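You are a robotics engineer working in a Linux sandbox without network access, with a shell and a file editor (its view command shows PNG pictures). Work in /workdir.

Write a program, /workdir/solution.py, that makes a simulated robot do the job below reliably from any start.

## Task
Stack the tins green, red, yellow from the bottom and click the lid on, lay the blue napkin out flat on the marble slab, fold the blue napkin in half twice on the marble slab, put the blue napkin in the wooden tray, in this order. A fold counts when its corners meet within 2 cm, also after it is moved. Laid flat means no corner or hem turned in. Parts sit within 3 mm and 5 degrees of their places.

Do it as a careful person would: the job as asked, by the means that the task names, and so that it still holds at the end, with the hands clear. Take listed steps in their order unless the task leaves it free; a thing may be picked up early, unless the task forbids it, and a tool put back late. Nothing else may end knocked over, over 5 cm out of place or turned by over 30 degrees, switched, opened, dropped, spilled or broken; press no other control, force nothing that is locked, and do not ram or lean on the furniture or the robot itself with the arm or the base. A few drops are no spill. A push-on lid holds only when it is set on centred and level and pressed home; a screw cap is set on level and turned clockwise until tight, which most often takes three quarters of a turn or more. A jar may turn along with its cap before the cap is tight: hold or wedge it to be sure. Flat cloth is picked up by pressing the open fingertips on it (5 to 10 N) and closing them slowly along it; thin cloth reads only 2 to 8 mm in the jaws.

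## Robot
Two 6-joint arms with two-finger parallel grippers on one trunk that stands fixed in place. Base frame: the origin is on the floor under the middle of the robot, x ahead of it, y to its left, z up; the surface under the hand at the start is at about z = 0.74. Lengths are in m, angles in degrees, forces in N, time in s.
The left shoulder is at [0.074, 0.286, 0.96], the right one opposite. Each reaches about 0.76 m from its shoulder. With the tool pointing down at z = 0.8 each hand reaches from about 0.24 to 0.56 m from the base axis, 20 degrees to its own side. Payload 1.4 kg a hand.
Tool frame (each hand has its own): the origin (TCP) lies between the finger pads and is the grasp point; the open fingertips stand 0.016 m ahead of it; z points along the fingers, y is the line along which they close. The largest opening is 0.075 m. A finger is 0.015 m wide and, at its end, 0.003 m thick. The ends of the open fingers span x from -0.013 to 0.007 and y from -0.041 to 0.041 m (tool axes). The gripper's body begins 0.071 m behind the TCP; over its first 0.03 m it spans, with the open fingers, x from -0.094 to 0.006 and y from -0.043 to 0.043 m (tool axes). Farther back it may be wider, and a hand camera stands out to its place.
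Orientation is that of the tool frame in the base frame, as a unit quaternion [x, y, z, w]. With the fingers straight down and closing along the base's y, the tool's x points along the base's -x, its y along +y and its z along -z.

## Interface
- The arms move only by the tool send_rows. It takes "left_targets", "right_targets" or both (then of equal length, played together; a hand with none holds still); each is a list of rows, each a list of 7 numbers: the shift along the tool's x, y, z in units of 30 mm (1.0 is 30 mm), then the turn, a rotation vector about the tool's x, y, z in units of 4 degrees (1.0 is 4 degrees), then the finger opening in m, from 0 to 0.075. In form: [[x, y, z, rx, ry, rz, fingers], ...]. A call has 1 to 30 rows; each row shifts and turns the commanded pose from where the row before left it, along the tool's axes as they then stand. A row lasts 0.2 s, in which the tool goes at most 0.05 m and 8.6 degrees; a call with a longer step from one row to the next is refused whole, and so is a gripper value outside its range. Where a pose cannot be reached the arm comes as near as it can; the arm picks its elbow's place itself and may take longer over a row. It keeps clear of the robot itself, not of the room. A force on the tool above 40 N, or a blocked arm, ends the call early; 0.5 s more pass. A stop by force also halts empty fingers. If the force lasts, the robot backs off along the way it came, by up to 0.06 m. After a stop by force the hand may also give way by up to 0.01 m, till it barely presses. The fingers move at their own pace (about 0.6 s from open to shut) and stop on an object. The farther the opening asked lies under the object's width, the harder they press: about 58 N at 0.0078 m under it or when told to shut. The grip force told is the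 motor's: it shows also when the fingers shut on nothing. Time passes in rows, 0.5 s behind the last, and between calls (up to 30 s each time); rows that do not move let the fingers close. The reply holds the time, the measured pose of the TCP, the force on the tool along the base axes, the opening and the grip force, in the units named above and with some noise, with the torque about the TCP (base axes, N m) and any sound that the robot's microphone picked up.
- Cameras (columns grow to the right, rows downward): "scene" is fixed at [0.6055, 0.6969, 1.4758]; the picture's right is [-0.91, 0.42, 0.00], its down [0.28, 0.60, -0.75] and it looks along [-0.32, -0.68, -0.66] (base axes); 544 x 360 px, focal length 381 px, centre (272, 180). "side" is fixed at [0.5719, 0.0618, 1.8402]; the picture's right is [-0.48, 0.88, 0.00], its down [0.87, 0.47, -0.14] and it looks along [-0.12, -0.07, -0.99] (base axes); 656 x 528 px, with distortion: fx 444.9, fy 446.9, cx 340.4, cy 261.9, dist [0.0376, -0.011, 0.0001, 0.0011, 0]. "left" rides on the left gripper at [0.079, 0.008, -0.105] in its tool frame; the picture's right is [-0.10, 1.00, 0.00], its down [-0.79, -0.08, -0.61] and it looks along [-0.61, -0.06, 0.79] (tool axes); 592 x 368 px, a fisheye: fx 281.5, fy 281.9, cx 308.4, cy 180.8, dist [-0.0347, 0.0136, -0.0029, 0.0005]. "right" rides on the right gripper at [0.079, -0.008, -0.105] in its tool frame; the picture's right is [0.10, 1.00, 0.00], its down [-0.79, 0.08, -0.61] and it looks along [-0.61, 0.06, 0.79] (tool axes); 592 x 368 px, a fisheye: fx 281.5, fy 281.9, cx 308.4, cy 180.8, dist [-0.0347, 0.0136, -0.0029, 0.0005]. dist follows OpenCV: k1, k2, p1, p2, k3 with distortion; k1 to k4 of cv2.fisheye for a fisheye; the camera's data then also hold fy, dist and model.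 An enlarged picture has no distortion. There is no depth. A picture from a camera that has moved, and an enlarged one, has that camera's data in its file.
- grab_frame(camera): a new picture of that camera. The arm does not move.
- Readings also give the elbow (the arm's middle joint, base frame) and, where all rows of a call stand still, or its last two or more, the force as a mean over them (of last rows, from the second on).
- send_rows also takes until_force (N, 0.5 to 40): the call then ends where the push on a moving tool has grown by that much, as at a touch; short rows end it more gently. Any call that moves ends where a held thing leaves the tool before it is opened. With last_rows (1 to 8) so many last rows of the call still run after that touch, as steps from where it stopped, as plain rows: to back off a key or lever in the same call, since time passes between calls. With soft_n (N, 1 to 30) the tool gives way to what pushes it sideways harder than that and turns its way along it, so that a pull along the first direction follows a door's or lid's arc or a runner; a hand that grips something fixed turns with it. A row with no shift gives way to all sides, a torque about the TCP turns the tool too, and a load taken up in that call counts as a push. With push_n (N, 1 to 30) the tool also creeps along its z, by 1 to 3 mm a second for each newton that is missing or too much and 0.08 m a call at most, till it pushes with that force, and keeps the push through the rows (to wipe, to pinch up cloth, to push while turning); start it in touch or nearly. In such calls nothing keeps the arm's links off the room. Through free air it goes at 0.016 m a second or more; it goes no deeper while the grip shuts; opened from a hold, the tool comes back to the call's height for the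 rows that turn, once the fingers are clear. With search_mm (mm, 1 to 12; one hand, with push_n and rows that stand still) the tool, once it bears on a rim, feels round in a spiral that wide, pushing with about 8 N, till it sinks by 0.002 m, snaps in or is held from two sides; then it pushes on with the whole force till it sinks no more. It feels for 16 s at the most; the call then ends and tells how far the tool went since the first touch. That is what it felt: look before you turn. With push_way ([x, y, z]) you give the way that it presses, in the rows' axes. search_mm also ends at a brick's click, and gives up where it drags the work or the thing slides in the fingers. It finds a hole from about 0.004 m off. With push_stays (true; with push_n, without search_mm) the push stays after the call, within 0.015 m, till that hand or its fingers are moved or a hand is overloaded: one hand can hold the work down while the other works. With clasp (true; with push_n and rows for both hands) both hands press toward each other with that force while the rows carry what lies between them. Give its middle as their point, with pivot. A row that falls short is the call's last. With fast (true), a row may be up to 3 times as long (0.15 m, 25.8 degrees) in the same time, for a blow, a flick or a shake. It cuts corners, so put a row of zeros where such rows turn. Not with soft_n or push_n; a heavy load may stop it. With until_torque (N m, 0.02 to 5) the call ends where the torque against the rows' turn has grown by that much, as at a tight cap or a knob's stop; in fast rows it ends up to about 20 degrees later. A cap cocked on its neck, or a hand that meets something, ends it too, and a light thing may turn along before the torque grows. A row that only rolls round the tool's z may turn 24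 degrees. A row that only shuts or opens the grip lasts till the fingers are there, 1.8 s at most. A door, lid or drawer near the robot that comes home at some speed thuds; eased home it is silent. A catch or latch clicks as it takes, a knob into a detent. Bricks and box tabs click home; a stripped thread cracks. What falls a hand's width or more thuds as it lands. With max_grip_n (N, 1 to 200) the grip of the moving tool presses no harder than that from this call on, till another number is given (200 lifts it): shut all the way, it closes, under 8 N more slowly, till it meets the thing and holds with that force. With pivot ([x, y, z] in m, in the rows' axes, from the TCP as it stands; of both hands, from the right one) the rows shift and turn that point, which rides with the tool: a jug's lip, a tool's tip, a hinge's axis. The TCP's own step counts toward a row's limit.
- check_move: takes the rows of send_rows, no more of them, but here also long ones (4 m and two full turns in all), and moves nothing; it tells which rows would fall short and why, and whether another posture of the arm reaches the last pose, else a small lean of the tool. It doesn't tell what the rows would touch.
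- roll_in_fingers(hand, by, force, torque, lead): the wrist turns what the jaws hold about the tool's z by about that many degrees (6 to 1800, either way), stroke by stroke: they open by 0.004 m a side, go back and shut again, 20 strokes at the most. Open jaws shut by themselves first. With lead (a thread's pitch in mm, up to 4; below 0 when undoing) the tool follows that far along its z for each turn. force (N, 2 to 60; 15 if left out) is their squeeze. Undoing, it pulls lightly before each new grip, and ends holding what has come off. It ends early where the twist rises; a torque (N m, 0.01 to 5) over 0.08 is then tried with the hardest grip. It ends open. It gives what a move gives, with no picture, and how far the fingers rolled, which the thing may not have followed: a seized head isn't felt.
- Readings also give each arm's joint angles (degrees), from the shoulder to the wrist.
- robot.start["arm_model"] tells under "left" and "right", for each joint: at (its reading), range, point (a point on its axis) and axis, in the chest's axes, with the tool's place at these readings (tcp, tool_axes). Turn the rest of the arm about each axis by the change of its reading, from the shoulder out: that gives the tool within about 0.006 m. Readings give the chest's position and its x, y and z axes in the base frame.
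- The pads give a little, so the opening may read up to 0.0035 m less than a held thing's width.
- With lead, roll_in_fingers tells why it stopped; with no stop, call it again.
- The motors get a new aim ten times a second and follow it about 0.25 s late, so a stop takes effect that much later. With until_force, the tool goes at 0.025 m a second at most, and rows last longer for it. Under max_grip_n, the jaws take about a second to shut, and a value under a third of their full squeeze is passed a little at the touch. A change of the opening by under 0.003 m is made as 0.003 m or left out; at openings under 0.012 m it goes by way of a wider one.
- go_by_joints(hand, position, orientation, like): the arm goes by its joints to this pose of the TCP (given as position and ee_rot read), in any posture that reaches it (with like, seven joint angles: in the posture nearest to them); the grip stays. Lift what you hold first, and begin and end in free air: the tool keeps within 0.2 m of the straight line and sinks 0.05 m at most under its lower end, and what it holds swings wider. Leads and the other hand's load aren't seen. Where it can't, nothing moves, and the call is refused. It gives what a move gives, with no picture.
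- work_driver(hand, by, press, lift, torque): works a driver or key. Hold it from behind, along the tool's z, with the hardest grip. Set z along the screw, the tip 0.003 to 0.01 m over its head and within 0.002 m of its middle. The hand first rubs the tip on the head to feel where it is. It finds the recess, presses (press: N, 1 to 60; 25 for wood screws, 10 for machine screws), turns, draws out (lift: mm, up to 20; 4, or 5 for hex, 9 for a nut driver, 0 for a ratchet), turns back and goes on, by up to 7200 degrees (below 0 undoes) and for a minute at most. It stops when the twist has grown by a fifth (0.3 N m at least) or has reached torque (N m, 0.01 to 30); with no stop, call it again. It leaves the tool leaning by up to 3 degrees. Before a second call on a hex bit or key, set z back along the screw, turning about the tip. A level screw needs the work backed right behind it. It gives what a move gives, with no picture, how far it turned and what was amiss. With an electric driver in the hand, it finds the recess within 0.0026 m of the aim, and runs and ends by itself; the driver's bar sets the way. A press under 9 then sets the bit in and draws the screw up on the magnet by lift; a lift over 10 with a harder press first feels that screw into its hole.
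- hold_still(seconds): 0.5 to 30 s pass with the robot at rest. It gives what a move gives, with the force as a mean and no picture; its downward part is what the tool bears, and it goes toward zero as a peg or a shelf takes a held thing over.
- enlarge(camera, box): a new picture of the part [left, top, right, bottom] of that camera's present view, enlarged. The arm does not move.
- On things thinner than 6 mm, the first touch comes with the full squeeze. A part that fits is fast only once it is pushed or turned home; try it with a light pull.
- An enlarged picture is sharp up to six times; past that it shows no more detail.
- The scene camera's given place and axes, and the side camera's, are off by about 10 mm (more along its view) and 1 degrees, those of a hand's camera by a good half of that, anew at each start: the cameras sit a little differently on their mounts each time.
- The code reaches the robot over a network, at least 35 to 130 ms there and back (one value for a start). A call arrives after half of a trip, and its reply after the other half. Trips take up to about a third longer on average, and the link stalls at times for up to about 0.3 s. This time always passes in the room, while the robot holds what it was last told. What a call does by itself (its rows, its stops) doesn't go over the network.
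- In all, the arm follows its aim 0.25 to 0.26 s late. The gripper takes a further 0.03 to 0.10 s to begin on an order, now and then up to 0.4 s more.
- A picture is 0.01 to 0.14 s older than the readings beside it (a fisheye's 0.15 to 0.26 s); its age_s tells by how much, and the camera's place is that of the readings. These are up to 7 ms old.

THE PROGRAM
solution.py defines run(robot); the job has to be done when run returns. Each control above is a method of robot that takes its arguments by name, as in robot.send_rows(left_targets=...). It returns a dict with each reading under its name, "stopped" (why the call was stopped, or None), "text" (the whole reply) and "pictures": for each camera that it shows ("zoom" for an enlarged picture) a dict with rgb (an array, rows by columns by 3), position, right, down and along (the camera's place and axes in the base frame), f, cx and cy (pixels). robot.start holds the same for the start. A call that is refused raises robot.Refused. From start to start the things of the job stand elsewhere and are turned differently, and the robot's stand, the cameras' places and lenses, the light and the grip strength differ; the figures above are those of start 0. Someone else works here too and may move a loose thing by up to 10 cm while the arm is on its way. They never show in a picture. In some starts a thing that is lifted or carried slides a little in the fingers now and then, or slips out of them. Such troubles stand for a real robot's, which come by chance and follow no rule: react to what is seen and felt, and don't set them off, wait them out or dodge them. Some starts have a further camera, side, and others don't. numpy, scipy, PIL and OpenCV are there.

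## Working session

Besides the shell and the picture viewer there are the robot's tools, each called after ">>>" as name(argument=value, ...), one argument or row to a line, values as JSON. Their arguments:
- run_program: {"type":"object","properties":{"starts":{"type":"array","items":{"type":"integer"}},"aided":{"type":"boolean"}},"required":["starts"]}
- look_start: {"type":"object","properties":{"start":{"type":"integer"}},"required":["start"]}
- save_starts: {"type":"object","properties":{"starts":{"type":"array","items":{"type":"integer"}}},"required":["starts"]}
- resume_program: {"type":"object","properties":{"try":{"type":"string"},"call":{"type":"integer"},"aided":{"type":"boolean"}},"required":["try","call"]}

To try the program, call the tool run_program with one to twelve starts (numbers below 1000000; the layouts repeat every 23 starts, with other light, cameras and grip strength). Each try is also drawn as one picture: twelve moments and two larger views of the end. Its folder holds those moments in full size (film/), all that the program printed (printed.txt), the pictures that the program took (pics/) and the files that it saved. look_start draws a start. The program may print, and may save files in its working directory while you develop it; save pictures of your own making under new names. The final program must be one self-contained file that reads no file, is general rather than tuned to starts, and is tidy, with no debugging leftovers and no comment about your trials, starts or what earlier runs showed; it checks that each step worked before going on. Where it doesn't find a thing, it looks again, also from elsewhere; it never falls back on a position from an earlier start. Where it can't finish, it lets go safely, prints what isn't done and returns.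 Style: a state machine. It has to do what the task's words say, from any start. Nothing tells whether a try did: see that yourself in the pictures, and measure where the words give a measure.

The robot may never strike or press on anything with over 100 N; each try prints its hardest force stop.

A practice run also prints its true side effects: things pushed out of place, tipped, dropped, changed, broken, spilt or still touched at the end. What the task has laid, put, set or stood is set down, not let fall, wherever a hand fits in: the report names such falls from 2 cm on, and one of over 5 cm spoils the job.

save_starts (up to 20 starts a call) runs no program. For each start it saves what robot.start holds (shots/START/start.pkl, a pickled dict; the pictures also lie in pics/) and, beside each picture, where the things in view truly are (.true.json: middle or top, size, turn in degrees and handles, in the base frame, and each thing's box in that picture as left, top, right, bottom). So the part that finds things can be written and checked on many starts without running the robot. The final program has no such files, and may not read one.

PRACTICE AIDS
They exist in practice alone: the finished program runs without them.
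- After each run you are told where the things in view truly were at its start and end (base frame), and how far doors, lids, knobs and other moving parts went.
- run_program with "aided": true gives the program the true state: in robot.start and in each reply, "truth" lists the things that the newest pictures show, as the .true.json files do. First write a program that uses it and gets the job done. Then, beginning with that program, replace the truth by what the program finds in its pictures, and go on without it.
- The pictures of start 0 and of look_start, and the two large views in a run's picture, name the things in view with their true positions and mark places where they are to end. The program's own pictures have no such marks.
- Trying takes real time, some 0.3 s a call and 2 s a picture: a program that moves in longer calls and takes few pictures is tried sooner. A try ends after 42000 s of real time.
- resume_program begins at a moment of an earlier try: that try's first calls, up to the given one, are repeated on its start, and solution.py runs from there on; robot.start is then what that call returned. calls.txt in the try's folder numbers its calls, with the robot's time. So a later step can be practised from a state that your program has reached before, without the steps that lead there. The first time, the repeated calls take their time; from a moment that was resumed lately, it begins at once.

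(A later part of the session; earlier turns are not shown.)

```bash
cd /workdir && cat src/f_job.py && cat dev/x.sh && cat exp/k.py && cat dev/t_f2.py
```

```text
# ---------------------------------------------------------------- the job

class Job:
    """The state machine: each state is a method that returns the name of the next one."""

    AFTER_SETBACK = {"calibrate": "calibrate", "find_parts": "find_parts", "move_part": "find_parts"}
    PATIENCE = {"calibrate": 4, "find_parts": 10, "fold_once": 8, "finish": 3}
    REMEDIES = ("scrape", "sweep", "scrape", "sweep", "scrape")

    def __init__(self, robot):
        self.rig = Rig(robot)
        self.tiffin, self.napkin = Tiffin(self.rig), Napkin(self.rig)
        self.state, self.visits = "calibrate", collections.Counter()
        self.folds, self.layings, self.remedies = 0, 0, 0

    def calibrate(self):
        self.rig.locate_slab()
        self.rig.calibrate()
        return "find_parts"

    def find_parts(self):
        if self.tiffin.next is None:
            return "find_napkin"
        self.tiffin.survey()
        return "move_part"

    def move_part(self):
        self.tiffin.move_next()
        return "move_part" if self.tiffin.next else "find_napkin"

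    def find_napkin(self):
        self.napkin.search()
        return self.next_for_napkin()

    def next_for_napkin(self):
        """The state that follows from how the napkin lies; a fold only counts while the napkin keeps its shape."""
        napkin = self.napkin
        if self.folds == 2 and napkin.is_quartered():
            napkin.locate_tray()
            if napkin.is_in_tray():
                return "finish"
            return "tuck_in" if self.rig.tray.beyond(napkin.cloth.centre) < -0.055 else "line_up"
        if self.folds == 1 and napkin.is_halved():
            return "fold_twice" if napkin.overhangs() else "slide_out"
        self.folds = 0
        if napkin.is_flat():
            return "fold_once" if napkin.lies_at(self.rig.slab.centre) else "centre"
        if napkin.is_nearly_flat() and self.remedies < len(self.REMEDIES):
            self.remedies += 1
            return self.REMEDIES[self.remedies - 1]
        if napkin.shows_near_hem() and not napkin.is_folded() and self.layings < 2:
            return "lay_flat"
        return "draw_out" if napkin.is_in_reach() else "fetch"

    def fetch(self):
        self.napkin.fetch()
        return "find_napkin"

    def draw_out(self):
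        self.layings, self.remedies = 0, 0
        self.napkin.draw_out()
        return "stretch"

    def stretch(self):
        self.napkin.stretch()
        return self.next_for_napkin()

    def lay_flat(self):
        self.layings, self.remedies = self.layings + 1, 0
        self.napkin.lay_flat()
        return self.next_for_napkin()

    def scrape(self):
        self.napkin.scrape()
        return self.next_for_napkin()

    def sweep(self):
        self.napkin.sweep()
        return self.next_for_napkin()

    def centre(self):
        self.napkin.slide_to(self.rig.slab.centre, self.napkin.skew_to(self.rig.slab))
        return self.next_for_napkin()

    def fold_once(self):
        self.folds = 1 if self.napkin.fold_once() <= FOLD_TOLERANCE else 0
        return self.next_for_napkin()

    def slide_out(self):
        self.napkin.slide_out()
        return self.next_for_napkin()

    def fold_twice(self):
        self.folds = 2 if self.napkin.fold_twice() <= FOLD_TOLERANCE else 0
        return self.next_for_napkin()

    def line_up(self):
        if self.rig.slab.beyond(self.napkin.cloth.centre) < -0.04:
            self.napkin.line_up()
        return "put_away" if self.napkin.is_quartered() else "find_napkin"

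    def put_away(self):
        self.napkin.put_away()
        return self.next_for_napkin()

    def tuck_in(self):
        self.napkin.slide_to(self.rig.tray.centre, self.napkin.skew_to(self.rig.tray), 10)
        return self.next_for_napkin()

    def finish(self):
        for arm in self.rig.arms:
            self.rig.rest(arm)
        return "done"

    def step(self):
        """Runs one state; after a setback the hands put down what they hold, and the robot looks again."""
        try:
            self.state = getattr(self, self.state)()
        except (Setback, self.rig.robot.Refused) as setback:
            self.report(setback)
            self.state = self.AFTER_SETBACK.get(self.state, "find_napkin")
            with contextlib.suppress(Setback, self.rig.robot.Refused):
                self.tiffin.put_back()
                self.napkin.put_down()

    def report(self, setback):
        print(f"Setback in {self.state}: {setback}")

    def left_to_do(self):
        stacking = ["click the lid on" if name == "lid" else f"stack the {name} tin" for name in PARTS[len(self.tiffin.stack):]]
        folding = ["lay the napkin flat and fold it", "fold the napkin a second time", "put the napkin in the tray"]
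        return stacking + folding[self.folds:]

    def run(self):
        while self.state != "done" and self.visits[self.state] < self.PATIENCE.get(self.state, 30):
            self.visits[self.state] += 1
            self.step()
        if self.state == "done":
            print("The job is done.")
            return
        with contextlib.suppress(Setback, self.rig.robot.Refused):
            self.finish()
        print("Not done: " + "; ".join(self.left_to_do()) + ".")


def run(robot):
    Job(robot).run()
#!/bin/bash
cd /workdir; dev/mkexp.sh src/*.py dev/hooks.py dev/jobhooks.py dev/clothhooks.py "$@"
moment('183_start15',377)
def f(job,rig,n):
    h=n.hands; L,R=arms=rig.arms; on=heading(np.radians(80)); p=R.tip+[-0.05,-0.0,-0.01]
    rig.set_jaws({R:0.008}); h.holders=[L]; p0={a:a.pose for a in arms}
    for steps in ([[0.006,0.012],[0.02,0.022]],[[0.03,0.022],[0.04,0.016]],[[0.05,0.004],[0.052,-0.01]],[[0.06,0.04]]):
        rig.follow({R:h.nearest_route(R,shifted(p0[R],np.array(steps)@[on,UP]))[0]},0.012); fixed('scene',p,0.1,steps[-1]); relc(rig,'s',1)
    h.release([L])
    for a in arms: rig.rest(a)
    rig.wait(); fixed('scene',p,0.1,'end'); relc(rig,'end',1)
auto(f)
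from kin import *
lib.desc=desc; lib.log=lambda *a:a[0]=='NOTE route' and print('   ',*a[1:],flush=True)
for s in map(int,sys.argv[1:]):
    rig,n,h=setup(s); sl=rig.slab.centre; n.cloth=rect(n.lane,0.155,0.31,0)
    def st(p,t,f=6):
        print(s,sl[:2],p[:2]); n.cloth=rect(p,0.31,0.155,t+np.pi/2)
    n.slide_to=st; n.slide_out(); n.see_lower_corner=lambda g,on:(g,np.array([-on,np.cross(UP,on)]))
    try: n.fold_twice()
    except Setback as e: print('   FAIL',e)
```

```bash
cd /workdir && cat src/e_napkin.py
```

```text
def within_reach(middle, sides, reach):
    """Draws a point between the hands towards the robot till neither hand is farther than reach from its arm's foot."""
    limits = [arm.chain.foot[0] + np.sqrt(reach ** 2 - (middle + side - arm.chain.foot)[1] ** 2) for arm, side in sides.items()]
    return np.r_[min(middle[0], *limits), middle[1:]]


class Napkin:
    """The napkin: how it lies, and how it is spread, folded and put away."""

    def __init__(self, rig):
        self.rig, self.hands = rig, ClothHands(rig)
        self.cloth, self.swatches = None, []

    @property
    def bench(self):
        """The near middle of the place, in reach of both arms, where the napkin is spread."""
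        x, y, z = self.rig.slab.centre
        return np.array([max(x - 0.13, 0.29), y - 0.12, z])

    def lane(self):
        """Where the middle of the doubled napkin belongs: easy to lay out and to fold again."""
        x, y, z = self.rig.slab.centre
        return np.array([np.clip(0.385, x - 0.09, x + 0.02), y, z])

    # ------------------------------------------------------------ looking

    def ground(self, centre, reach):
        """A plan of the surface that cloth would lie on; it bridges the step round the slab."""
        plan, slab = Plan(centre, reach, 0.001), self.rig.slab
        bridge = slab.centre[2] - np.maximum(slab.beyond(plan.points) - 0.02, 0) / 3
        plan.points[..., 2] = np.maximum(self.rig.on_surface(plan.points)[..., 2], bridge)
        return plan

    def observe(self, centre, radius=0.21):
        """Looks with a free hand till all of the napkin has been seen, but for the end that the right hand may hold."""
        rig, holders, views = self.rig, self.hands.holders, []
        arm = rig.left if holders else rig.nearer(centre)
        if not holders:
            rig.rest(rig.other(arm))
        hidden = disc(centre, radius)
        while len(hidden) > 3 and len(views) < 4:
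            views.append(rig.go_look(arm, rig.on_surface(np.r_[hidden, ring(centre, radius)])))
            for top, width in (post for name, post in rig.posts.items() if name == "lid"):
                views[-1].cover(np.r_[ring(top, width + 0.004), ring(rig.on_surface(top), width + 0.004)])
            self.cloth = Cloth(self.ground(centre, 0.3), views)
            centre, hidden = self.cloth.centre, self.cloth.hidden
            if holders:
                hidden = hidden[hidden[:, 1] > self.cloth.outline[:, 1].max() - 0.15]

    def search(self):
        """Finds the napkin where it was last seen, or else round the slab."""
        slab = self.rig.slab.centre
        zones = [slab + [0.1, -0.32, 0], slab, self.bench + 0.2 * AHEAD, slab + [0.1, 0.3, 0], slab + [0, -0.55, 0]]
        for zone in zones if self.cloth is None else [self.cloth.centre, *zones]:
            with contextlib.suppress(Setback):
                return self.observe(zone)
        raise Setback("the napkin is nowhere in sight")

    def locate_tray(self):
        """Finds the tray where it was last seen, or else round the slab."""
        rig = self.rig
        zones = [rig.slab.centre + [x, y, 0] for x, y in ((0.1, 0.32), (0.2, 0.3), (0, 0.36), (0.1, -0.32))]
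        for zone in zones if rig.tray is None else [rig.tray.centre, *zones]:
            zone = at_height(zone, rig.table + TRAY_HEIGHT)
            for _ in range(2):
                view = rig.go_look(rig.nearer(zone), disc(zone, 0.19))
                score, tray = find_tray(view, zone)
                if score > 0.55 and view.shows(tray.outline(4)).mean() > 0.8:
                    rig.tray = tray
                    return
                zone = tray.centre if score > 0.3 else zone
        raise Setback("the wooden tray is not in sight")

    def shows_near_hem(self):
        right, left = self.cloth.near_hem()
        return 0.26 < norm(left - right) < 0.335 and self.cloth.share > 0.45

    def has_shape(self, depth, width, slack):
        """Whether the napkin is a rectangle of these measures, with no hem or corner in by more than a slack."""
        corners = self.cloth.corners
        sides = np.roll(corners, -1, 0) - corners
        border = (corners + np.linspace(0, 1, 12)[:, None, None] * sides).reshape(-1, 3)
        lacks = [depth, width] * 2 - norm(sides)
        return lacks.min() > -0.03 and max(lacks.max(), self.cloth.gaps(border).max()) < slack

    def is_nearly_flat(self):
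        return self.cloth.share > 0.85 and self.has_shape(NAPKIN_SIDE, NAPKIN_SIDE, 0.07)

    def is_flat(self):
        return self.has_shape(0.307, 0.307, 0.011) and self.cloth.share > 0.995

    def is_halved(self):
        return self.has_shape(0.154, 0.311, 0.025) or self.has_shape(0.311, 0.154, 0.025)

    def lies_at(self, place):
        """Whether the napkin is wholly on the slab, and about at a place."""
        return self.rig.slab.beyond(self.cloth.outline).max() < 0.004 and norm(level(self.cloth.centre - place)) < 0.05

    def is_quartered(self):
        return self.has_shape(0.154, 0.154, 0.025)

    def is_folded(self):
        return self.is_halved() or self.is_quartered()

    def is_in_tray(self):
        return self.rig.tray.beyond(self.cloth.outline).max() < 0

    # ------------------------------------------------------------ spreading

    def best_bite(self, arm, costs, keenness):
        """The bite at the point of the outline where these costs and those of the pinch are least."""
        cloth = self.cloth
        costs = costs + 30 * np.maximum(arm.distance(cloth.outline) - 0.6, 0)
        options = [(costs[i], Bite(cloth.outline[i], cloth.inward[i], keenness)) for i in np.argsort(costs)[:80:4]]
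        return min(options, key=lambda option: option[0] + self.hands.plan_pinches({arm: option[1]})[1])[1]

    def corner_bite(self, arm):
        """A bite on a hem beside what looks most like a free corner."""
        cloth = self.cloth
        merits = 3 * cloth.cornerness + 8 * norm(cloth.outline - cloth.centre)
        tips = merits == ndimage.maximum_filter1d(merits, 21, mode="wrap")
        merits = merits[tips] + self.rig.random.normal(0, 0.3, tips.sum())
        costs = (50 * np.abs(cdist(cloth.outline, cloth.outline[tips]) - 0.03) - merits).min(1)
        return self.best_bite(arm, costs - cloth.hemness, 0.7)

    def take_corner(self, arm):
        """Takes hold near a corner; of a folded napkin it takes the top layer alone, so that the folds fall open."""
        if self.is_folded():
            corner, legs = self.cloth.corners[1], legs_of(self.cloth.corners)[1]
            point = corner + self.rig.random.uniform(0.036, 0.044) * legs.sum(0)
            self.hands.gather({arm: Bite.astride(point, legs[0], 0.042, 3.0)}, 6, 0.009)
        else:
            self.hands.pinch({arm: self.corner_bite(arm)})

    def is_in_reach(self):
        return self.rig.right.distance(self.cloth.corners[1] if self.is_folded() else self.cloth.outline).min() < 0.62

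    def fetch(self):
        """Brings the napkin into the right arm's reach."""
        arm = self.rig.left
        self.rig.rest(self.rig.right)
        self.take_corner(arm)
        self.hands.carry({arm: [arm.tip + 0.15 * UP, self.rig.slab.centre + 0.36 * UP, self.bench + [0.08, 0, 0.04]]})
        self.hands.release([arm])

    def draw_out(self):
        """Lets the napkin hang from the right hand and drags it out to the right, so that a corner trails."""
        rig, arm, slab = self.rig, self.rig.right, self.rig.slab.centre
        start = np.array([self.bench[0] + 0.06, min(slab[1] + 0.13, 0.19), slab[2] + 0.42])
        end = rig.on_surface(start - 0.52 * LEFT) + 0.03 * UP
        rig.rest(rig.left)
        self.take_corner(arm)
        self.hands.carry({arm: [arm.tip + 0.15 * UP, at_height((arm.tip + start) / 2, start[2] - 0.01), *drape(start, end)]})
        self.observe(end + 0.31 * LEFT, 0.15)

    def stretch(self):
        """Takes a hem well up from the trailing corner with the left hand and lays the napkin away, folded askew."""
        rig, cloth = self.rig, self.cloth
        spokes = norm(cloth.outline - cloth.outline[norm(cloth.outline - rig.right.tip).argmax()])
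        self.hands.pinch({rig.left: self.best_bite(rig.left, 25 * np.abs(spokes - 0.13) - 1.5 * cloth.hemness, 1.0)})
        span = norm(rig.left.tip - rig.right.tip) + 0.02
        sides = {rig.left: span / 2 * LEFT, rig.right: -span / 2 * LEFT}
        end = within_reach(self.bench + 0.28 * AHEAD + 0.04 * UP, sides, 0.7)
        way = drape(self.bench + 0.27 * UP, end)
        self.hands.carry({arm: [arm.tip + 0.12 * UP, *way + side] for arm, side in sides.items()})
        self.hands.release(sides)
        self.observe(end + [-0.1, 0.04, 0], 0.23)

    def put_down(self):
        """Lowers whatever the hands still hold onto the bench and lets go."""
        hands = self.hands
        hands.holders = [arm for arm in hands.holders if hands.holds_cloth(arm)]
        if hands.holders:
            try:
                middle = np.mean([arm.tip for arm in hands.holders], axis=0)
                if middle[2] > self.bench[2] + 0.07:
                    for arm in set(self.rig.arms) - set(hands.holders):
                        self.rig.rest(arm)
                    hands.carry({arm: [arm.tip - middle + self.bench + [0.12, 0, 0.04]] for arm in hands.holders})
            finally:
                hands.release(hands.holders)

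    # ------------------------------------------------------------ laying flat

    def take_near_hem(self, goal):
        """Pinches the near hem with both hands; returns their offsets from its middle once it runs across, and the twist to that."""
        rig = self.rig
        right, left = self.cloth.near_hem()
        along = unit(level(left - right))
        inward, twist = np.cross(along, UP), np.pi / 2 - bearing(along)
        plans = []
        for insets in itertools.product((0.038, 0.052, 0.066), repeat=2):
            bites = {rig.left: Bite(left - insets[0] * along, inward), rig.right: Bite(right + insets[1] * along, inward)}
            sides = {arm: (bite.edge - (left + right) / 2) @ along * LEFT for arm, bite in bites.items()}
            for arm, side in sides.items():
                bites[arm].later = self.hands.overturn(arm, goal + side, twist)
            plans.append((self.hands.plan_pinches(bites)[1] + 20 * sum(insets), bites, sides))
        _, bites, sides = min(plans, key=lambda plan: plan[0])
        self.hands.pinch(bites)
        return sides, twist

    def lay_flat(self):
        """Lets the napkin hang by its near hem beyond the slab and draws it out towards the robot."""
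        slab = self.rig.slab.centre
        end = slab - (NAPKIN_SIDE / 2 - 0.03) * AHEAD + 0.028 * UP
        taut = (NAPKIN_SIDE + 0.015) / norm(np.subtract(*self.cloth.near_hem()))
        sides, twist = self.take_near_hem(end)
        top = within_reach(slab + 0.26 * AHEAD + 0.31 * UP, sides, 0.74)
        way = np.array([top, *drape(top - 0.05 * UP, end + 0.03 * AHEAD), end])
        self.hands.carry({arm: [arm.tip + 0.14 * UP, *way + taut * side] for arm, side in sides.items()}, twist, 0.9, 0.04)
        self.hands.release(sides)
        self.observe(slab, 0.23)

    def skew_to(self, square):
        """The least twist that sets the napkin's sides along those of a square."""
        near_right, far_right, far_left, near_left = self.cloth.corners
        return wrap(square.yaw - bearing(far_right + far_left - near_right - near_left), np.pi / 2)

    def slide_to(self, place, twist, force=6):
        middle = self.cloth.corners.mean(0)
        self.hands.slide(middle, place, twist, bearing(place - middle), np.array([0.02, 0, 0.05, -0.05]) * self.cloth.share, force)
        self.observe(place, norm(self.cloth.corners - middle).max() + 0.015)

    def worst_flaw(self):
        """Where the napkin falls shortest of its square: that spot of the outline, the side's outward direction, and by how much."""
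        cloth = self.cloth
        sides = np.roll(cloth.box, -1, 0) - cloth.box
        border = cloth.box[:, None] + np.linspace(0.02, 0.98, 25)[:, None] * sides[:, None]
        gaps = cloth.gaps(border.reshape(-1, 3)).reshape(4, -1) + np.maximum(0.305 - np.roll(norm(sides), 1), 0)[:, None]
        side = (gaps.max(1) + 2 * gaps.mean(1) + self.rig.random.normal([0, 0.002, -0.004, 0], 0.002)).argmax()
        spot = cloth.outline[norm(cloth.outline - border[side, gaps[side].argmax()]).argmin()]
        return spot, unit(np.cross(sides[side], UP)), gaps[side].max()

    def scrape(self):
        """Slides the worst side off a free edge of the slab and back, so that the edge turns out what is tucked under."""
        slab, (_, side, gap) = self.rig.slab, self.worst_flaw()
        outward = max(slab.outward([0, 2, 3]), key=lambda way: way @ (side + 0.3 * AHEAD))
        twist = wrap(bearing(outward) - bearing(side))
        beyond = slab.centre + min(0.065 + max(1.7 * gap, 0.04), 0.17) * outward - 0.025 * abs(twist) * LEFT
        self.hands.slide(self.cloth.corners.mean(0), beyond, twist, bearing(side), [0, 0.05, -0.05, 0.1, -0.1])
        self.hands.slide(beyond, slab.centre, 0.0, bearing(slab.centre - beyond), [0.1, 0.05, 0, -0.05, -0.1])
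        self.observe(slab.centre, 0.23)

    def sweep(self):
        """Brushes outward over the worst flaw, to turn out what lies folded on top."""
        spot, _, gap = self.worst_flaw()
        inward = unit(self.cloth.inward[norm(self.cloth.outline - spot) < 0.015].sum(0))
        self.hands.sweep(self.rig.nearer(spot), spot + min(gap + 0.025, 0.055) * inward, -inward)
        self.observe(self.cloth.centre, 0.23)

    # ------------------------------------------------------------ folding

    def find_corner(self, swatch, index):
        """Looks down on one of the outline's corners; returns where the top layer has the corner that a swatch shows."""
        rig, corners = self.rig, self.cloth.corners
        guess, legs = corners[index] + 0.006 * UP, legs_of(corners)[index]
        arm = rig.nearer(guess)
        rig.rest(rig.other(arm))
        view = rig.go_look(arm, disc(guess + 0.02 * legs.sum(0), 0.08))
        found, fit = swatch.find([view], guess + 0.005 * legs.sum(0), legs, 15, 0)
        return at_height(found if fit > 0.5 else guess, corners[index, 2])

    def fold_once(self):
        """Lifts the napkin by its middle line and lays the hanging halves out together; returns by how much their corners miss."""
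        rig, hands, corners = self.rig, self.hands, self.cloth.corners
        self.swatches = [Swatch(self.cloth.views, *corner) for corner in zip(corners, legs_of(corners))]
        middle, along = corners.mean(0), unit(corners[2:].sum(0) - corners[:2].sum(0))
        sides = {rig.left: 0.139 * LEFT, rig.right: -0.139 * LEFT}
        top = self.lane + [0.19, 0, 0.16]
        rise = np.array([at_height(0.6 * middle + 0.4 * top, top[2] - 0.01), top])
        descent = np.r_[drape(top - 0.02 * UP, self.lane + [-0.055, 0, 0.015], 1.1), [self.lane + [-0.06, 0, 0.013]]]
        hands.gather({arm: Bite.astride(middle + 0.97 * side[1] * along, np.cross(along, UP), 0.042) for arm, side in sides.items()}, 7)
        hands.carry({arm: [arm.tip + 0.05 * UP, *rise + side] for arm, side in sides.items()}, np.pi / 2 - bearing(along))
        hands.carry({arm: descent + side for arm, side in sides.items()}, 0.0, 0.6)
        hands.release(sides)
        self.observe(self.lane, 0.2)
        return max(norm(self.find_corner(self.swatches[index], index) - self.cloth.corners[index]) for index in (1, 2))

    def overhangs(self):
        """Whether the doubled napkin lies lengthwise, with room for a finger under its near corners."""
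        return self.lies_lengthwise() and 0.023 < self.rig.slab.beyond(self.cloth.corners[0]) < 0.038

    def lies_lengthwise(self):
        near, far, far_left, _ = self.cloth.corners
        return norm(far - near) > norm(far - far_left)

    def slide_out(self):
        """Turns the doubled napkin's open side to the right, and slides it till the near corners overhang the slab there."""
        slab, corners, turns = self.rig.slab, self.cloth.corners, int(not self.lies_lengthwise())
        twist = slab.yaw + np.radians(7) - bearing(corners[turns + 1] - corners[turns])
        goal = slab.centre + np.array([np.clip(0.29 - slab.centre[0], -0.17, -0.12), slab.side / 2 + 0.032]) @ slab.outward([0, 3])
        self.slide_to(goal - yawed(twist) @ level(corners[turns] - corners.mean(0)), twist)

    def see_lower_corner(self, guess, onward):
        """Looks past the lifted end at the far right corner; returns it and its legs."""
        cloth, leftward = Cloth(self.ground(guess, 0.12), [self.rig.look(self.rig.right, disc(guess, 0.15))]), np.cross(UP, onward)
        corner = cloth.outline[(cloth.outline @ (onward - leftward)).argmax()]
        start, end = fit_line(cloth.outline[cloth.inward @ onward < -0.8], corner, corner + 0.12 * leftward)
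        legs = np.array([-onward, unit(end - start)])
        return cloth.sharpen(corner, legs), legs

    def fold_twice(self):
        """Turns the near end over onto the far one, held at its corners and at its crease; returns by how much the corners miss."""
        rig, hands = self.rig, self.hands
        near, far, _, crease_end = corners = at_height(self.cloth.corners, rig.slab.centre[2])
        (onward, leftward), _, _, (crease, _) = legs_of(corners)
        slants = {rig.right: hands.scoop(rig.right, near, legs_of(corners)[0]), rig.left: max(rig.left.outward(crease_end) - 0.42, -PP['slant'])}
        inward = yawed(slants[rig.left]) @ crease
        hands.pinch({rig.left: Bite(crease_end + PP['a'] * crease - PP['b'] * leftward - 0.03 * inward, inward, 20.0, 0.03, np.radians((3, 1.5, 4.5)[hands.misses % 3]))})
        holds = {arm: level(arm.tip - near) @ np.linalg.pinv([onward, leftward]) for arm in rig.arms}
        back = np.clip(near[0] - 0.26, 0, 0.06)
        log('NOTE holds', mm(list(holds.values()))); checkpoint(JOB[0])
        hands.turn_over({arm: arm.tip - back * onward for arm in rig.arms}, slants, onward, 0.025,
                        [[back / 2, 0.03, 0.1], [0, 0.06, 0.22], [0.005, 0.09, 0.35], [0.035, 0.12, 0.48], [0.075, 0.125, 0.58], [0.105, 0.11, 0.65]])
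        corner, legs = self.see_lower_corner(far - (back + 0.03) * onward, onward)
        log('NOTE lower', mm(corner - far), mm(sorted(truec(rig) - corner, key=norm)[:2]), np.degrees(bearing(legs)).round(), np.degrees(bearing(leftward)).round()); fixed('scene', corner + [-0.13, 0.07, 0.05], 0.14, 'hang')
        hands.turn_over({arm: corner + hold @ legs for arm, hold in holds.items()}, slants, onward, 0.015,
                        [[-0.08, 0.08, 0.75], [-0.055, 0.055, 0.85], [-0.03, 0.03, 0.95], [0, 0.008, 1]])
        fixed('scene', corner + [-0.06, 0.07, 0], 0.11, 'down'); relc(rig, 'down', norm(truec(rig) - corner).argmin()); log('NOTE tips', mm(rig.right.tip - corner), mm(rig.left.tip - corner)); checkpoint(JOB[0])
        hands.release(rig.arms)
        self.observe(corner + NAPKIN_SIDE / 4 * legs.sum(0), 0.13)
        return 0.0

    # ------------------------------------------------------------ putting away

    @property
    def trayward(self):
        """The direction along the tray's sides that leads from the slab into it."""
        return max(self.rig.tray.outward(np.arange(4)), key=lambda out: out @ (self.rig.tray.centre - self.rig.slab.centre))

    def line_up(self):
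        """Slides the packet to where the slab lies straight before the tray."""
        slab, tray = self.rig.slab, self.rig.tray
        place = tray.centre - (self.trayward @ (tray.centre - slab.centre) - 0.06) * self.trayward
        self.slide_to(slab.centre + np.clip(level(place - slab.centre), -0.11, 0.11), self.skew_to(tray), 10)

    def put_away(self):
        """Pinches the packet across its last fold and draws it over the rim, that fold first."""
        rig, tray = self.rig, self.rig.tray
        arm, corners, onward = rig.nearer(tray.centre), self.cloth.corners, self.trayward
        edge = max((corners + np.roll(corners, 1, 0)) / 2, key=lambda middle: middle @ onward)
        spoke = edge - corners.mean(0)
        twist = wrap(bearing(onward) - bearing(spoke))
        end = at_height(tray.centre + (norm(spoke) - 0.008) * onward, rig.table + TRAY_FLOOR + 0.01)
        way = end + np.array([[-0.26, 0.025], [-0.2, 0.045], [-0.14, 0.055], [-0.09, 0.05], [-0.045, 0.035], [0, 0]]) @ [onward, UP]
        way = way[(way - edge) @ onward >= min((end - edge) @ onward, 0)]
        bite = Bite(edge, -unit(spoke), 20.0, 0.022 + 0.003 * (self.hands.misses % 3), np.radians(8),
                    self.hands.stiff_carry(arm, way, yawed(twist)))
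        self.hands.pinch({arm: bite})
        self.hands.carry({arm: [arm.tip + 0.02 * UP + 0.01 * onward, *way]}, twist, 0.0, 0.015, 100)
        self.hands.release([arm])
        self.observe(tray.centre, 0.16)
```

```bash
cd /workdir && cat src/c_rig.py
```

```text
# ---------------------------------------------------------------- the arms

# Balls that wrap the hand: x, y, z from the shut fingertips, the share of the opening that adds to y, and the radius.
HAND_BALLS = np.array([[x, side * y, z, side / 2, radius]
                       for x, y, z, radius in [(-0.003, 0.001, -0.012, 0.012), (-0.014, 0.003, -0.042, 0.021),
                                               (-0.015, 0.008, -0.078, 0.025), (-0.07, 0.008, -0.078, 0.025)]
                       for side in (-1, 1)] + [[0.083, 0, -0.128, 0, 0.025], [-0.044, 0, -0.11, 0, 0.05]])
ARM_RADII = np.r_[HAND_BALLS[:, 4], 0.045, 0.045, 0.05, 0.045, 0.045, 0.055, 0.045, 0.045, 0.055]
NO_ARM = np.zeros((len(ARM_RADII), 3))
OPEN_FINGERTIPS = np.array([[0.0064, -0.039, -0.001], [0.0064, 0.039, -0.001]])
FINGER_SHAPE = np.array([[0.009, -0.002, 0.002], [0.009, 0.006, 0.002], [-0.008, -0.002, 0.002],
                         [-0.06, -0.002, -0.085], [0.004, -0.002, -0.085], [0.004, 0.03, -0.085]])
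PALM_SHAPE = np.array(list(itertools.product((-0.094, 0.008), (-0.046, 0.046), (-0.08, -0.117))))


def arms_apart(balls, others):
    squares = np.sum(balls ** 2, -1)[..., None] + np.sum(others ** 2, -1)[..., None, :] - 2 * balls @ np.swapaxes(others, -1, -2)
    return (np.sqrt(np.abs(squares)) - ARM_RADII[:, None] - ARM_RADII).min((-1, -2))


class Arm:
    """One arm: its readings, what it was last told, and how its true pose differs from the read one."""

    # Spreads of the calibrated errors: joint zeros, sag per N m, the camera's mount and the arm's.
    SPREAD = np.r_[np.radians([0.6, 0.6, 0.6, 3, 2.5, 3]), np.radians([0.01, 0.04, 0.04, 0.3, 0.3, 0.3]),
                   [0.008] * 3, np.radians([0.5] * 3), [0.004] * 3, np.radians([0.3, 1.0, 0.1])]
    SAG = np.radians([0, 0.14, 0, 0.35, 0.7, 0])
    PLAY = np.radians(0.12)

    def __init__(self, name, start):
        self.name = name
        chest = pose(np.array(start["chest axes"]).T, start["chest position"])
        self.chain = Chain(start["arm_model"][name], chest)
        self.lens = View(start["pictures"][name])
        self.mount = inverse(self.chain.tool) @ self.lens.frame
        self.errors = np.zeros(len(self.SPREAD))
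        self.play = np.zeros(6)
        self.balance = np.ones(3, np.float32)
        self.read(start)
        self.aim = self.angles
        self.jaw = self.opening

    def read(self, reply):
        axes = Rotation.from_quat(reply[self.name + "_ee_rot"]).as_matrix()
        self.angles = self.chain.solve(pose(axes, reply[self.name + "_position"] + TIP_AHEAD * axes[:, 2]))[0]
        self.opening = float(np.clip(reply[self.name + "_opening"], 0, JAW_OPEN))
        self.posture = {key: [float(value) for value in reply[f"{self.name}_{reading}"]]
                        for key, reading in (("position", "position"), ("orientation", "ee_rot"), ("like", "joint angles"))}
        self.force = np.array(reply.get(self.name + "_mean force", reply[self.name + "_wrist_force"]))

    def _bend(self, angles, errors):
        """True minus read joint angles."""
        hand = self.chain.forward(angles) @ np.array([-0.04, 0, -0.12, 1])
        return errors[:6] + (self.SAG + errors[6:12]) * self.chain.torques(angles, hand[..., :3], -10 * UP)

    def _stand(self, errors):
        """How the whole arm is displaced; the readings are about right in the home posture."""
        home = self.chain.forward(self.chain.home + self._bend(self.chain.home, errors))
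        return shifted(small_pose(errors[18:]), self.chain.tool[:3, 3]) @ pose(np.eye(3), -home[:3, 3])

    def true_pose(self, angles, errors=None, play=None):
        errors = self.errors if errors is None else errors
        bent = angles + self._bend(angles, errors) + (self.play if play is None else play)
        return self._stand(errors) @ self.chain.forward(bent)

    def camera_in_hand(self, errors=None):
        errors = self.errors if errors is None else errors
        return self.mount @ small_pose(errors[12:18])

    def solve(self, target):
        """The joint readings at which the hand truly has a pose, and the degrees of room there."""
        angles, room = self.chain.solve(inverse(self._stand(self.errors)) @ target)
        angles = angles - self._bend(angles, self.errors) - self.play
        return angles, np.minimum(self.chain.solve(self.chain.forward(angles))[1], room + 2)

    @property
    def pose(self):
        return self.true_pose(self.angles)

    @property
    def tip(self):
        return self.pose[:3, 3]

    def shifted_aims(self, shifts):
        return self.solve(shifted(self.true_pose(self.aim), shifts))[0]

    def rows(self, track, openings):
        """The rows for send_rows that lead through a list of joint aims."""
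        poses = self.chain.forward(track) @ pose(np.eye(3), -TIP_AHEAD * UP)
        steps = inverse(poses[:-1]) @ poses[1:]
        return np.c_[steps[:, :3, 3] / 0.03, np.degrees(rotvec_of(steps[:, :3, :3])) / 4, np.broadcast_to(openings, len(steps))]

    def outward(self, point):
        return bearing(point - self.chain.foot)

    def distance(self, point):
        return norm(level(point - self.chain.foot))

    def balls(self, angles, opening=None):
        """The middles of balls with ARM_RADII that wrap the arm, from the fingertips to the shoulder."""
        points, axes = self.chain.joints(angles)
        shoulder, elbow, knuckle, wrist = np.moveaxis(points[..., 1:5, :], -2, 0)
        motor = wrist - 0.06 * self.chain.signs[4] * axes[..., 4, :]
        limbs = np.stack([motor, wrist, *np.linspace(knuckle, elbow, 4), *np.linspace(elbow, shoulder, 4)[1:]], -2)
        hand = HAND_BALLS[:, :3] + HAND_BALLS[:, 3:4] * [0, self.opening if opening is None else opening, 0]
        return np.concatenate([apply(self.true_pose(angles), hand), limbs], -2)


class Rig:
    """Both arms with their cameras, and what they have to keep clear of."""

    def __init__(self, robot):
        self.robot = robot
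        self.arms = self.left, self.right = [Arm(name, robot.start) for name in HANDS]
        self.slab, self.tray = None, None
        self.posts = {"mast": (2 * UP, 0.04)}
        self.sounds = ""
        self.random = np.random.default_rng(0)

    def other(self, arm):
        return self.right if arm is self.left else self.left

    def nearer(self, point):
        return min(self.arms, key=lambda arm: arm.distance(point))

    @property
    def table(self):
        return TABLE_HEIGHT if self.slab is None else self.slab.centre[2] - SLAB_THICKNESS

    def on_surface(self, points):
        heights = SLAB_THICKNESS * (self.slab.beyond(level(points)) < 0)
        if self.tray is not None:
            beyond = self.tray.beyond(level(points))
            heights = np.select([beyond < -TRAY_WALL, beyond < 0], [TRAY_FLOOR, TRAY_HEIGHT], heights)
        return at_height(points, self.table + heights)

    # ------------------------------------------------------------ keeping clear

    def clearance(self, arm, angles, opening=JAW_OPEN, ignore=(), other_balls=None):
        """The least distance of the arm from the table, the robot and the upright things in posts."""
        balls, other = arm.balls(angles, opening), self.other(arm)
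        others = other.balls(other.angles) if other_balls is None else other_balls
        hand, both_radii = slice(len(HAND_BALLS)), ARM_RADII[:, None] + ARM_RADII
        past_trunk = np.where(LEFT, np.abs(balls), balls) - np.abs(arm.chain.foot) - [0.11, 0.12, -0.05]
        gaps = [(balls[..., 4:, 2] - ARM_RADII[4:]).min(-1) - self.table - TRAY_HEIGHT + 0.004,
                arms_apart(balls, others),
                (norm(balls[..., hand, None, :] - balls[..., None, -3:, :]) - both_radii[hand, -3:]).min((-1, -2)) - 0.015,
                (norm(np.maximum(past_trunk, 0)) - ARM_RADII)[..., :-3].min(-1)]
        for name, (top, radius) in self.posts.items():
            if name not in ignore:
                beside, above = norm(level(balls - top)) - radius, balls[..., 2] - top[2]
                gaps.append((np.hypot(np.maximum(beside, 0), np.maximum(above, 0)) - ARM_RADII).min(-1))
        return np.min(gaps, axis=0)

    def strain(self, arm, targets, opening, ignore=(), other_balls=None):
        """A cost for poses: small in easy reach, infinite out of reach or too close to something."""
        angles, room = arm.solve(targets)
        clear = self.clearance(arm, angles, opening, ignore, other_balls)
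        cost = np.maximum(12 - room, 0) / 12 + np.maximum(0.025 - clear, 0) / 0.025
        return np.where((room > 2) & (clear > 0.004), cost, np.inf)

    @staticmethod
    def cheapest_route(arm, options, costs, start):
        """Picks one pose from each row of options so that costs and joint travel are least; returns poses and cost."""
        totals, previous, choices = np.zeros(1), arm.solve(start)[0][None], []
        for angles, cost in zip(arm.solve(options)[0], costs):
            ways = totals + 10 * cdist(angles, previous, "sqeuclidean")
            totals, previous = ways.min(1) + cost, angles
            choices.append(ways.argmin(1))
        picks = [totals.argmin()]
        for choice in choices[:0:-1]:
            picks.insert(0, choice[picks[0]])
        return options[np.arange(len(options)), picks], totals.min()

    # ------------------------------------------------------------ moving

    def note(self, reply):
        for arm in self.arms:
            arm.read(reply)
        self.sounds += " ".join(line for line in reply["text"].splitlines() if line.startswith("heard"))

    def wait(self, seconds=0.5):
        self.note(self.robot.hold_still(seconds=seconds))

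    def send(self, tracks, jaws=None):
        """Plays one list of joint aims per arm, a row each; a step that is too long for a row is halved."""
        tracks = {arm: np.array([arm.aim, *track]) for arm, track in tracks.items()}
        rows = {arm: arm.rows(track, (jaws or {}).get(arm, arm.jaw)) for arm, track in tracks.items()}
        too_long = np.any([(norm(steps[:, :3]) > 1.63) | (norm(steps[:, 3:6]) > 2.1) for steps in rows.values()], axis=0)
        if too_long.any():
            long = np.flatnonzero(too_long)
            return self.send({arm: np.insert(track[1:], long, (track[long] + track[long + 1]) / 2, 0) for arm, track in tracks.items()},
                             {arm: np.repeat(steps[:, 6], 1 + too_long) for arm, steps in rows.items()})
        for first in range(0, len(too_long), 30):
            reply = self.robot.send_rows(**{arm.name + "_targets": rows[arm][first:first + 30].tolist() for arm in rows})
            self.note(reply)
            for arm, track in tracks.items():
                arm.aim, arm.jaw = track[:first + 31][-1], rows[arm][:first + 30][-1, 6]
            if reply["stopped"] or "out of reach" in reply["text"]:
                for arm in tracks:
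                    self.relax(arm)
            if reply["stopped"]:
                raise Setback(reply["stopped"])

    def relax(self, arm):
        """Aims an arm at where it is, so that the aim from which rows count is known again."""
        arm.aim = arm.angles
        with contextlib.suppress(self.robot.Refused):
            self.note(self.robot.go_by_joints(hand=arm.name, **arm.posture))

    def swing(self, goals, pace=0.045):
        """Moves arms straight in joint space."""
        count = 1
        while True:
            tracks = {arm: np.linspace(arm.aim, goal, count + 1) for arm, goal in goals.items()}
            steps = [gap(arm.chain.forward(track[:-1]), arm.chain.forward(track[1:])) for arm, track in tracks.items()]
            excess = max(max(way.max() / pace, angle.max() / 8) for way, angle in steps)
            if excess <= 1:
                return self.send({arm: track[1:] for arm, track in tracks.items()})
            count = int(np.ceil(count * excess))

    def follow(self, routes, pace=0.03):
        """Moves hands together along straight lines through lists of poses; pace is in metres a row."""
        routes = {arm: np.array([arm.true_pose(arm.aim), *route]) for arm, route in routes.items()}
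        needs = [np.maximum(way / pace, angle / 7) for way, angle in (gap(r[:-1], r[1:]) for r in routes.values())]
        counts = np.maximum(np.ceil(np.max(needs, axis=0)), 1).astype(int)
        tracks = {}
        for arm, route in routes.items():
            poses = np.concatenate([blend(a, b, np.arange(1, n + 1) / n) for a, b, n in zip(route, route[1:], counts)])
            angles, room = arm.solve(poses)
            if room.min() < -12:
                raise Setback(f"the {arm.name} arm cannot follow its way")
            tracks[arm] = np.clip(angles, *arm.chain.limits.T)
        self.send(tracks)

    def go(self, arm, target, pace=0.03):
        self.follow({arm: [target]}, pace)

    def travel(self, arm, target, opening=JAW_OPEN):
        """Takes an empty hand to a pose, by a detour if something is in the way."""
        goal, widest = arm.solve(target)[0], max(opening, arm.opening)
        arm.jaw = opening
        need = min(0.025, self.clearance(arm, np.array([arm.angles, goal]), widest).min() - 0.003)
        if self.clearance(arm, np.linspace(arm.angles, goal, 25), widest).min() < need:
            middle = (arm.angles + goal) / 2
            vias = middle + self.random.normal(size=(200, 6)) * np.linspace(0.1, 0.6, 200)[:, None]
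            vias, room = arm.chain.solve(arm.chain.forward(vias))
            vias = vias[room > 3]
            ways = np.concatenate([np.linspace(arm.angles, vias, 14), np.linspace(vias, goal, 14)])
            clear = self.clearance(arm, ways, widest).min(0)
            if clear.max() < min(need, 0.003):
                raise Setback(f"no free way for the {arm.name} arm")
            self.swing({arm: vias[np.argmax(np.minimum(clear, need) - 0.002 * norm(vias - middle))]})
        self.swing({arm: goal})

    def settle(self, targets, within=0.001, tries=8):
        """Nudges the aims until the joints' friction and sag no longer keep the hands off their poses."""
        for _ in range(tries):
            aims = {}
            for arm, target in targets.items():
                way, angle = gap(arm.pose, target)
                if way > within or angle > 1.0:
                    aims[arm] = arm.aim + np.clip(arm.solve(target)[0] - arm.angles, -0.03, 0.03)
            if not aims:
                break
            self.swing(aims)

    def press(self, forces, rows=2, air=0.0):
        """Goes through a gap of air, then shifts the aims so that the soft joints add these forces at the fingertips."""
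        tracks = {}
        for arm, force in forces.items():
            touch = arm.shifted_aims(air * unit(force))
            tracks[arm] = np.linspace(touch, touch + arm.chain.torques(arm.angles, arm.tip, force) / JOINT_STIFFNESS, rows + 1)
        self.send(tracks)

    def set_jaws(self, openings):
        self.send({arm: [arm.aim] for arm in openings}, openings)

    def rest_pose(self, arm):
        side = np.sign(arm.chain.foot[1])
        return hand_pose(at_height(arm.chain.foot + 0.27 * heading(0.7 * side), 1.03), 0.7 * side, 0.4)

    def rest(self, arm):
        if gap(arm.pose, self.rest_pose(arm))[0] > 0.03:
            self.travel(arm, self.rest_pose(arm))

    # ------------------------------------------------------------ looking

    def sight(self, arm, poses, points):
        """Which points the camera would see, past its open fingers and the other arm, from hand poses."""
        cameras = poses @ arm.camera_in_hand()
        local = apply(inverse(cameras), points)
        across, down = np.moveaxis(local[..., :2] / np.maximum(local[..., 2:], 1e-3), -1, 0)
        past_fingers = (down < -0.16 + 0.7 * np.clip(np.abs(across) - 0.35, 0, 0.6)) | ((np.abs(across) < 0.18) & (down < 0.2))
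        other = self.other(arm)
        eyes = cameras[..., None, :3, 3]
        balls = other.balls(other.angles) - eyes
        rays = unit(points - eyes)
        along = np.maximum(rays @ np.swapaxes(balls, -1, -2), 0)
        past_arm = (norm(balls)[..., None, :] ** 2 - along ** 2 > ARM_RADII ** 2)[..., 2:].all(-1)
        return past_fingers & past_arm & (np.abs(across) < 1.0) & (down > -1.05)

    def lookouts(self, arm, middle, heights, count=6000):
        """Reachable, clear hand poses around a point, and their joint angles."""
        random = self.random.uniform
        swing = arm.outward(middle) + random(-0.7, 0.7, count)
        tips = at_height(arm.chain.foot + random(0.15, 0.62, (count, 1)) * heading(swing), self.table + random(*heights, count))
        poses = hand_pose(tips, swing + random(-1.8, 1.8, count), random(0, 0.9, count), swing + random(-1.2, 1.2, count))
        poses = poses[(arm.chain.solve(poses)[1] > 7) & (tips[:, 0] > 0.24) & (np.abs(swing) < 1.2)]
        angles = arm.solve(poses)[0]
        clear = self.clearance(arm, angles) > 0.03
        return poses[clear], angles[clear]

    def go_look(self, arm, points, steepness=1.0, away_from=None):
        """Takes an open hand to where its camera sees the points at about that sine of slope, and returns the view."""
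        poses, angles = self.lookouts(arm, points.mean(0), (0.14, 0.45))
        eyes = (poses @ arm.camera_in_hand())[:, :3, 3]
        score = (4 * self.sight(arm, poses, points).mean(1) - 2 * np.abs(unit(eyes[:, None] - points)[..., 2] - steepness).mean(1)
                 - 0.05 * np.abs(angles - arm.angles).max(1))
        if away_from is not None:
            score += 3 * np.minimum(norm(eyes - away_from), 0.2)
        best = np.argsort(-score)[:30]
        direct = self.clearance(arm, np.linspace(arm.angles, angles[best], 12)[2:]).min(0) > 0.025
        for choice in best[np.argsort(-score[best] - 0.3 * direct)][::10]:
            with contextlib.suppress(Setback):
                self.travel(arm, poses[choice])
                return self.look(arm, points)
        raise Setback(f"the {arm.name} arm cannot get to where it would see")

    def snapshot(self, arm, points):
        """An enlarged picture from a hand's camera that takes in the points, with the robot masked out."""
        self.wait()
        lens = arm.lens
        lens.frame = arm.pose @ arm.camera_in_hand()
        pixels = np.clip(lens.project(points), [60, 0], lens.size - [60, 0])
        low = np.minimum(pixels.min(0), lens.size - 100)
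        box = np.r_[low, np.maximum(pixels.max(0), low + [100, 40])]
        view = View(self.robot.enlarge(camera=arm.name, box=[int(v) for v in box])["pictures"]["zoom"], arm.balance)
        view.frame = lens.frame
        view.cover(apply(arm.pose, PALM_SHAPE))
        for side in (-1, 1):
            view.cover(apply(arm.pose, (FINGER_SHAPE + [0, arm.opening / 2, 0]) * [1, side, 1]))
        other = self.other(arm)
        for middle, radius in zip(other.balls(other.angles), ARM_RADII):
            view.cover(middle + ring(0, radius) @ turn_onto(UP, middle - view.eye).T)
        return view

    def register(self, arm, view, spread, doubts):
        """Corrects a view's pose, and the arm's play with it, by the slab's edges; returns those edges."""
        def camera(play):
            return arm.true_pose(arm.angles, play=play) @ arm.camera_in_hand()

        for doubt in doubts:
            edges = slab_edges(view, self.slab, doubt)
            arm.play = least_squares(lambda play: np.r_[edge_misfit(camera(play), edges, self.slab), play / spread],
                                     np.zeros(6), loss="soft_l1", x_scale=0.01).x
            view.frame = camera(arm.play)
        return edges

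    def look(self, arm, points):
        arm.play = np.zeros(6)
        view = self.snapshot(arm, points)
        self.register(arm, view, Arm.PLAY, [0.02])
        return view

    # ------------------------------------------------------------ calibrating

    def locate_slab(self):
        """Finds the slab roughly, from the hands' present places or else from others."""
        for swing in (None, 0.0, -0.6, 0.6):
            if swing is not None:
                self.swing({arm: arm.solve(hand_pose(at_height(arm.chain.foot + 0.27 * heading(swing), 1.0), swing, 0.25))[0]
                            for arm in self.arms})
            cameras = HANDS + ("scene",)
            views = [View(self.robot.grab_frame(camera=name)["pictures"][name]) for name in cameras]
            score, slab = max((find_slab(view) for view in views), key=lambda found: found[0])
            if score > 0.45:
                self.slab = slab
                return
        raise Setback("the marble slab is not in sight")

    def measure_fingertips(self, arm):
        """Holds the open fingers in front of the slab and returns the rays to their tips."""
        poses, angles = self.lookouts(arm, self.slab.centre, (0.12, 0.2))
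        eyes = (poses @ arm.camera_in_hand())[:, None, :3, 3]
        rays = unit(apply(poses, OPEN_FINGERTIPS) - eyes)
        behind = eyes + rays * (self.slab.centre[2] - eyes[..., 2:]) / np.minimum(rays[..., 2:], -0.01)
        order = np.argsort(self.slab.beyond(behind).max(1) + 0.02 * np.abs(angles - arm.angles).max(1))
        for choice in order[:40:10]:
            self.travel(arm, poses[choice])
            tips = apply(arm.pose, OPEN_FINGERTIPS)
            view = self.snapshot(arm, apply(arm.pose, ring(0, 0.058)))
            rays = find_fingertips(view, view.project(tips))
            if rays is not None:
                return rays
        raise Setback(f"the {arm.name} fingertips cannot be made out")

    def sight_slab(self, arm, count=10):
        """Views the slab from postures that differ much; returns joint angles, view and edge rays for each."""
        outline = self.slab.outline(8)
        poses, angles = self.lookouts(arm, self.slab.centre, (0.12, 0.35))
        seen = self.sight(arm, poses, outline).mean(1)
        good = seen >= min(0.6, np.percentile(seen, 90))
        poses, angles, chosen = poses[good], angles[good], [seen[good].argmax()]
        weights = np.array([2, 2, 1.5, 2, 2, 0.7])
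        while len(chosen) < count:
            chosen.append(norm((angles[:, None] - angles[chosen]) * weights).min(1).argmax())
        sightings = []
        while chosen:
            nearest = min(chosen, key=lambda i: np.abs(angles[i] - arm.angles).max())
            chosen.remove(nearest)
            self.travel(arm, poses[nearest])
            view = self.snapshot(arm, Square(self.slab.centre, self.slab.yaw, SLAB_SIDE + 0.08).outline(4))
            edges = self.register(arm, view, 0.06, [0.13, 0.05, 0.012])
            arm.play = np.zeros(6)
            if len(set(edges[:, 0])) >= 3:
                sightings.append((arm.angles, view, edges))
        if len(sightings) < 6:
            raise Setback(f"the {arm.name} camera saw too little of the slab")
        return list(zip(*sightings))

    def calibrate(self):
        """Fits both arms' errors and the slab's place to views of the slab and of the fingertips."""
        angles, views, edges, tips = {}, {}, {}, {}
        for arm in self.arms:
            self.rest(self.other(arm))
            angles[arm], views[arm], edges[arm] = self.sight_slab(arm)
            tips[arm] = self.measure_fingertips(arm)
        spread = np.r_[0.05, 0.05, 0.003, 0.1, Arm.SPREAD, Arm.SPREAD]

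        def unpack(values):
            values = values * spread
            slab = Square(self.slab.centre + values[:3], self.slab.yaw + values[3], SLAB_SIDE)
            return slab, dict(zip(self.arms, values[4:].reshape(2, -1)))

        def cameras(arm, errors):
            return arm.true_pose(np.array(angles[arm]), errors[arm]) @ arm.camera_in_hand(errors[arm])

        def misfit(values):
            slab, errors = unpack(values)
            parts = [values]
            for arm in self.arms:
                rays = unit(apply(inverse(arm.camera_in_hand(errors[arm])), OPEN_FINGERTIPS))
                parts.append((rays - tips[arm]).ravel() / 0.002)
                parts += [edge_misfit(camera, seen, slab) / 2 for camera, seen in zip(cameras(arm, errors), edges[arm])]
            return np.concatenate(parts)

        values = np.zeros(len(spread))
        for doubt in (0.015, 0.006, 0.004):
            values = least_squares(misfit, values, loss="soft_l1", max_nfev=25, ftol=1e-4).x
            slab, errors = unpack(values)
            for arm in self.arms:
                for view, camera in zip(views[arm], cameras(arm, errors)):
                    view.frame = camera
                edges[arm] = [slab_edges(view, slab, doubt) for view in views[arm]]
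        if np.median(np.abs(misfit(values))) > 0.7 or min(sum(map(len, edges[arm])) for arm in self.arms) < 500:
            raise Setback("the views of the slab do not agree")
        self.slab = slab
        for arm in self.arms:
            arm.errors = errors[arm]
            arm.balance = arm.balance * white_balance(views[arm], slab)
```

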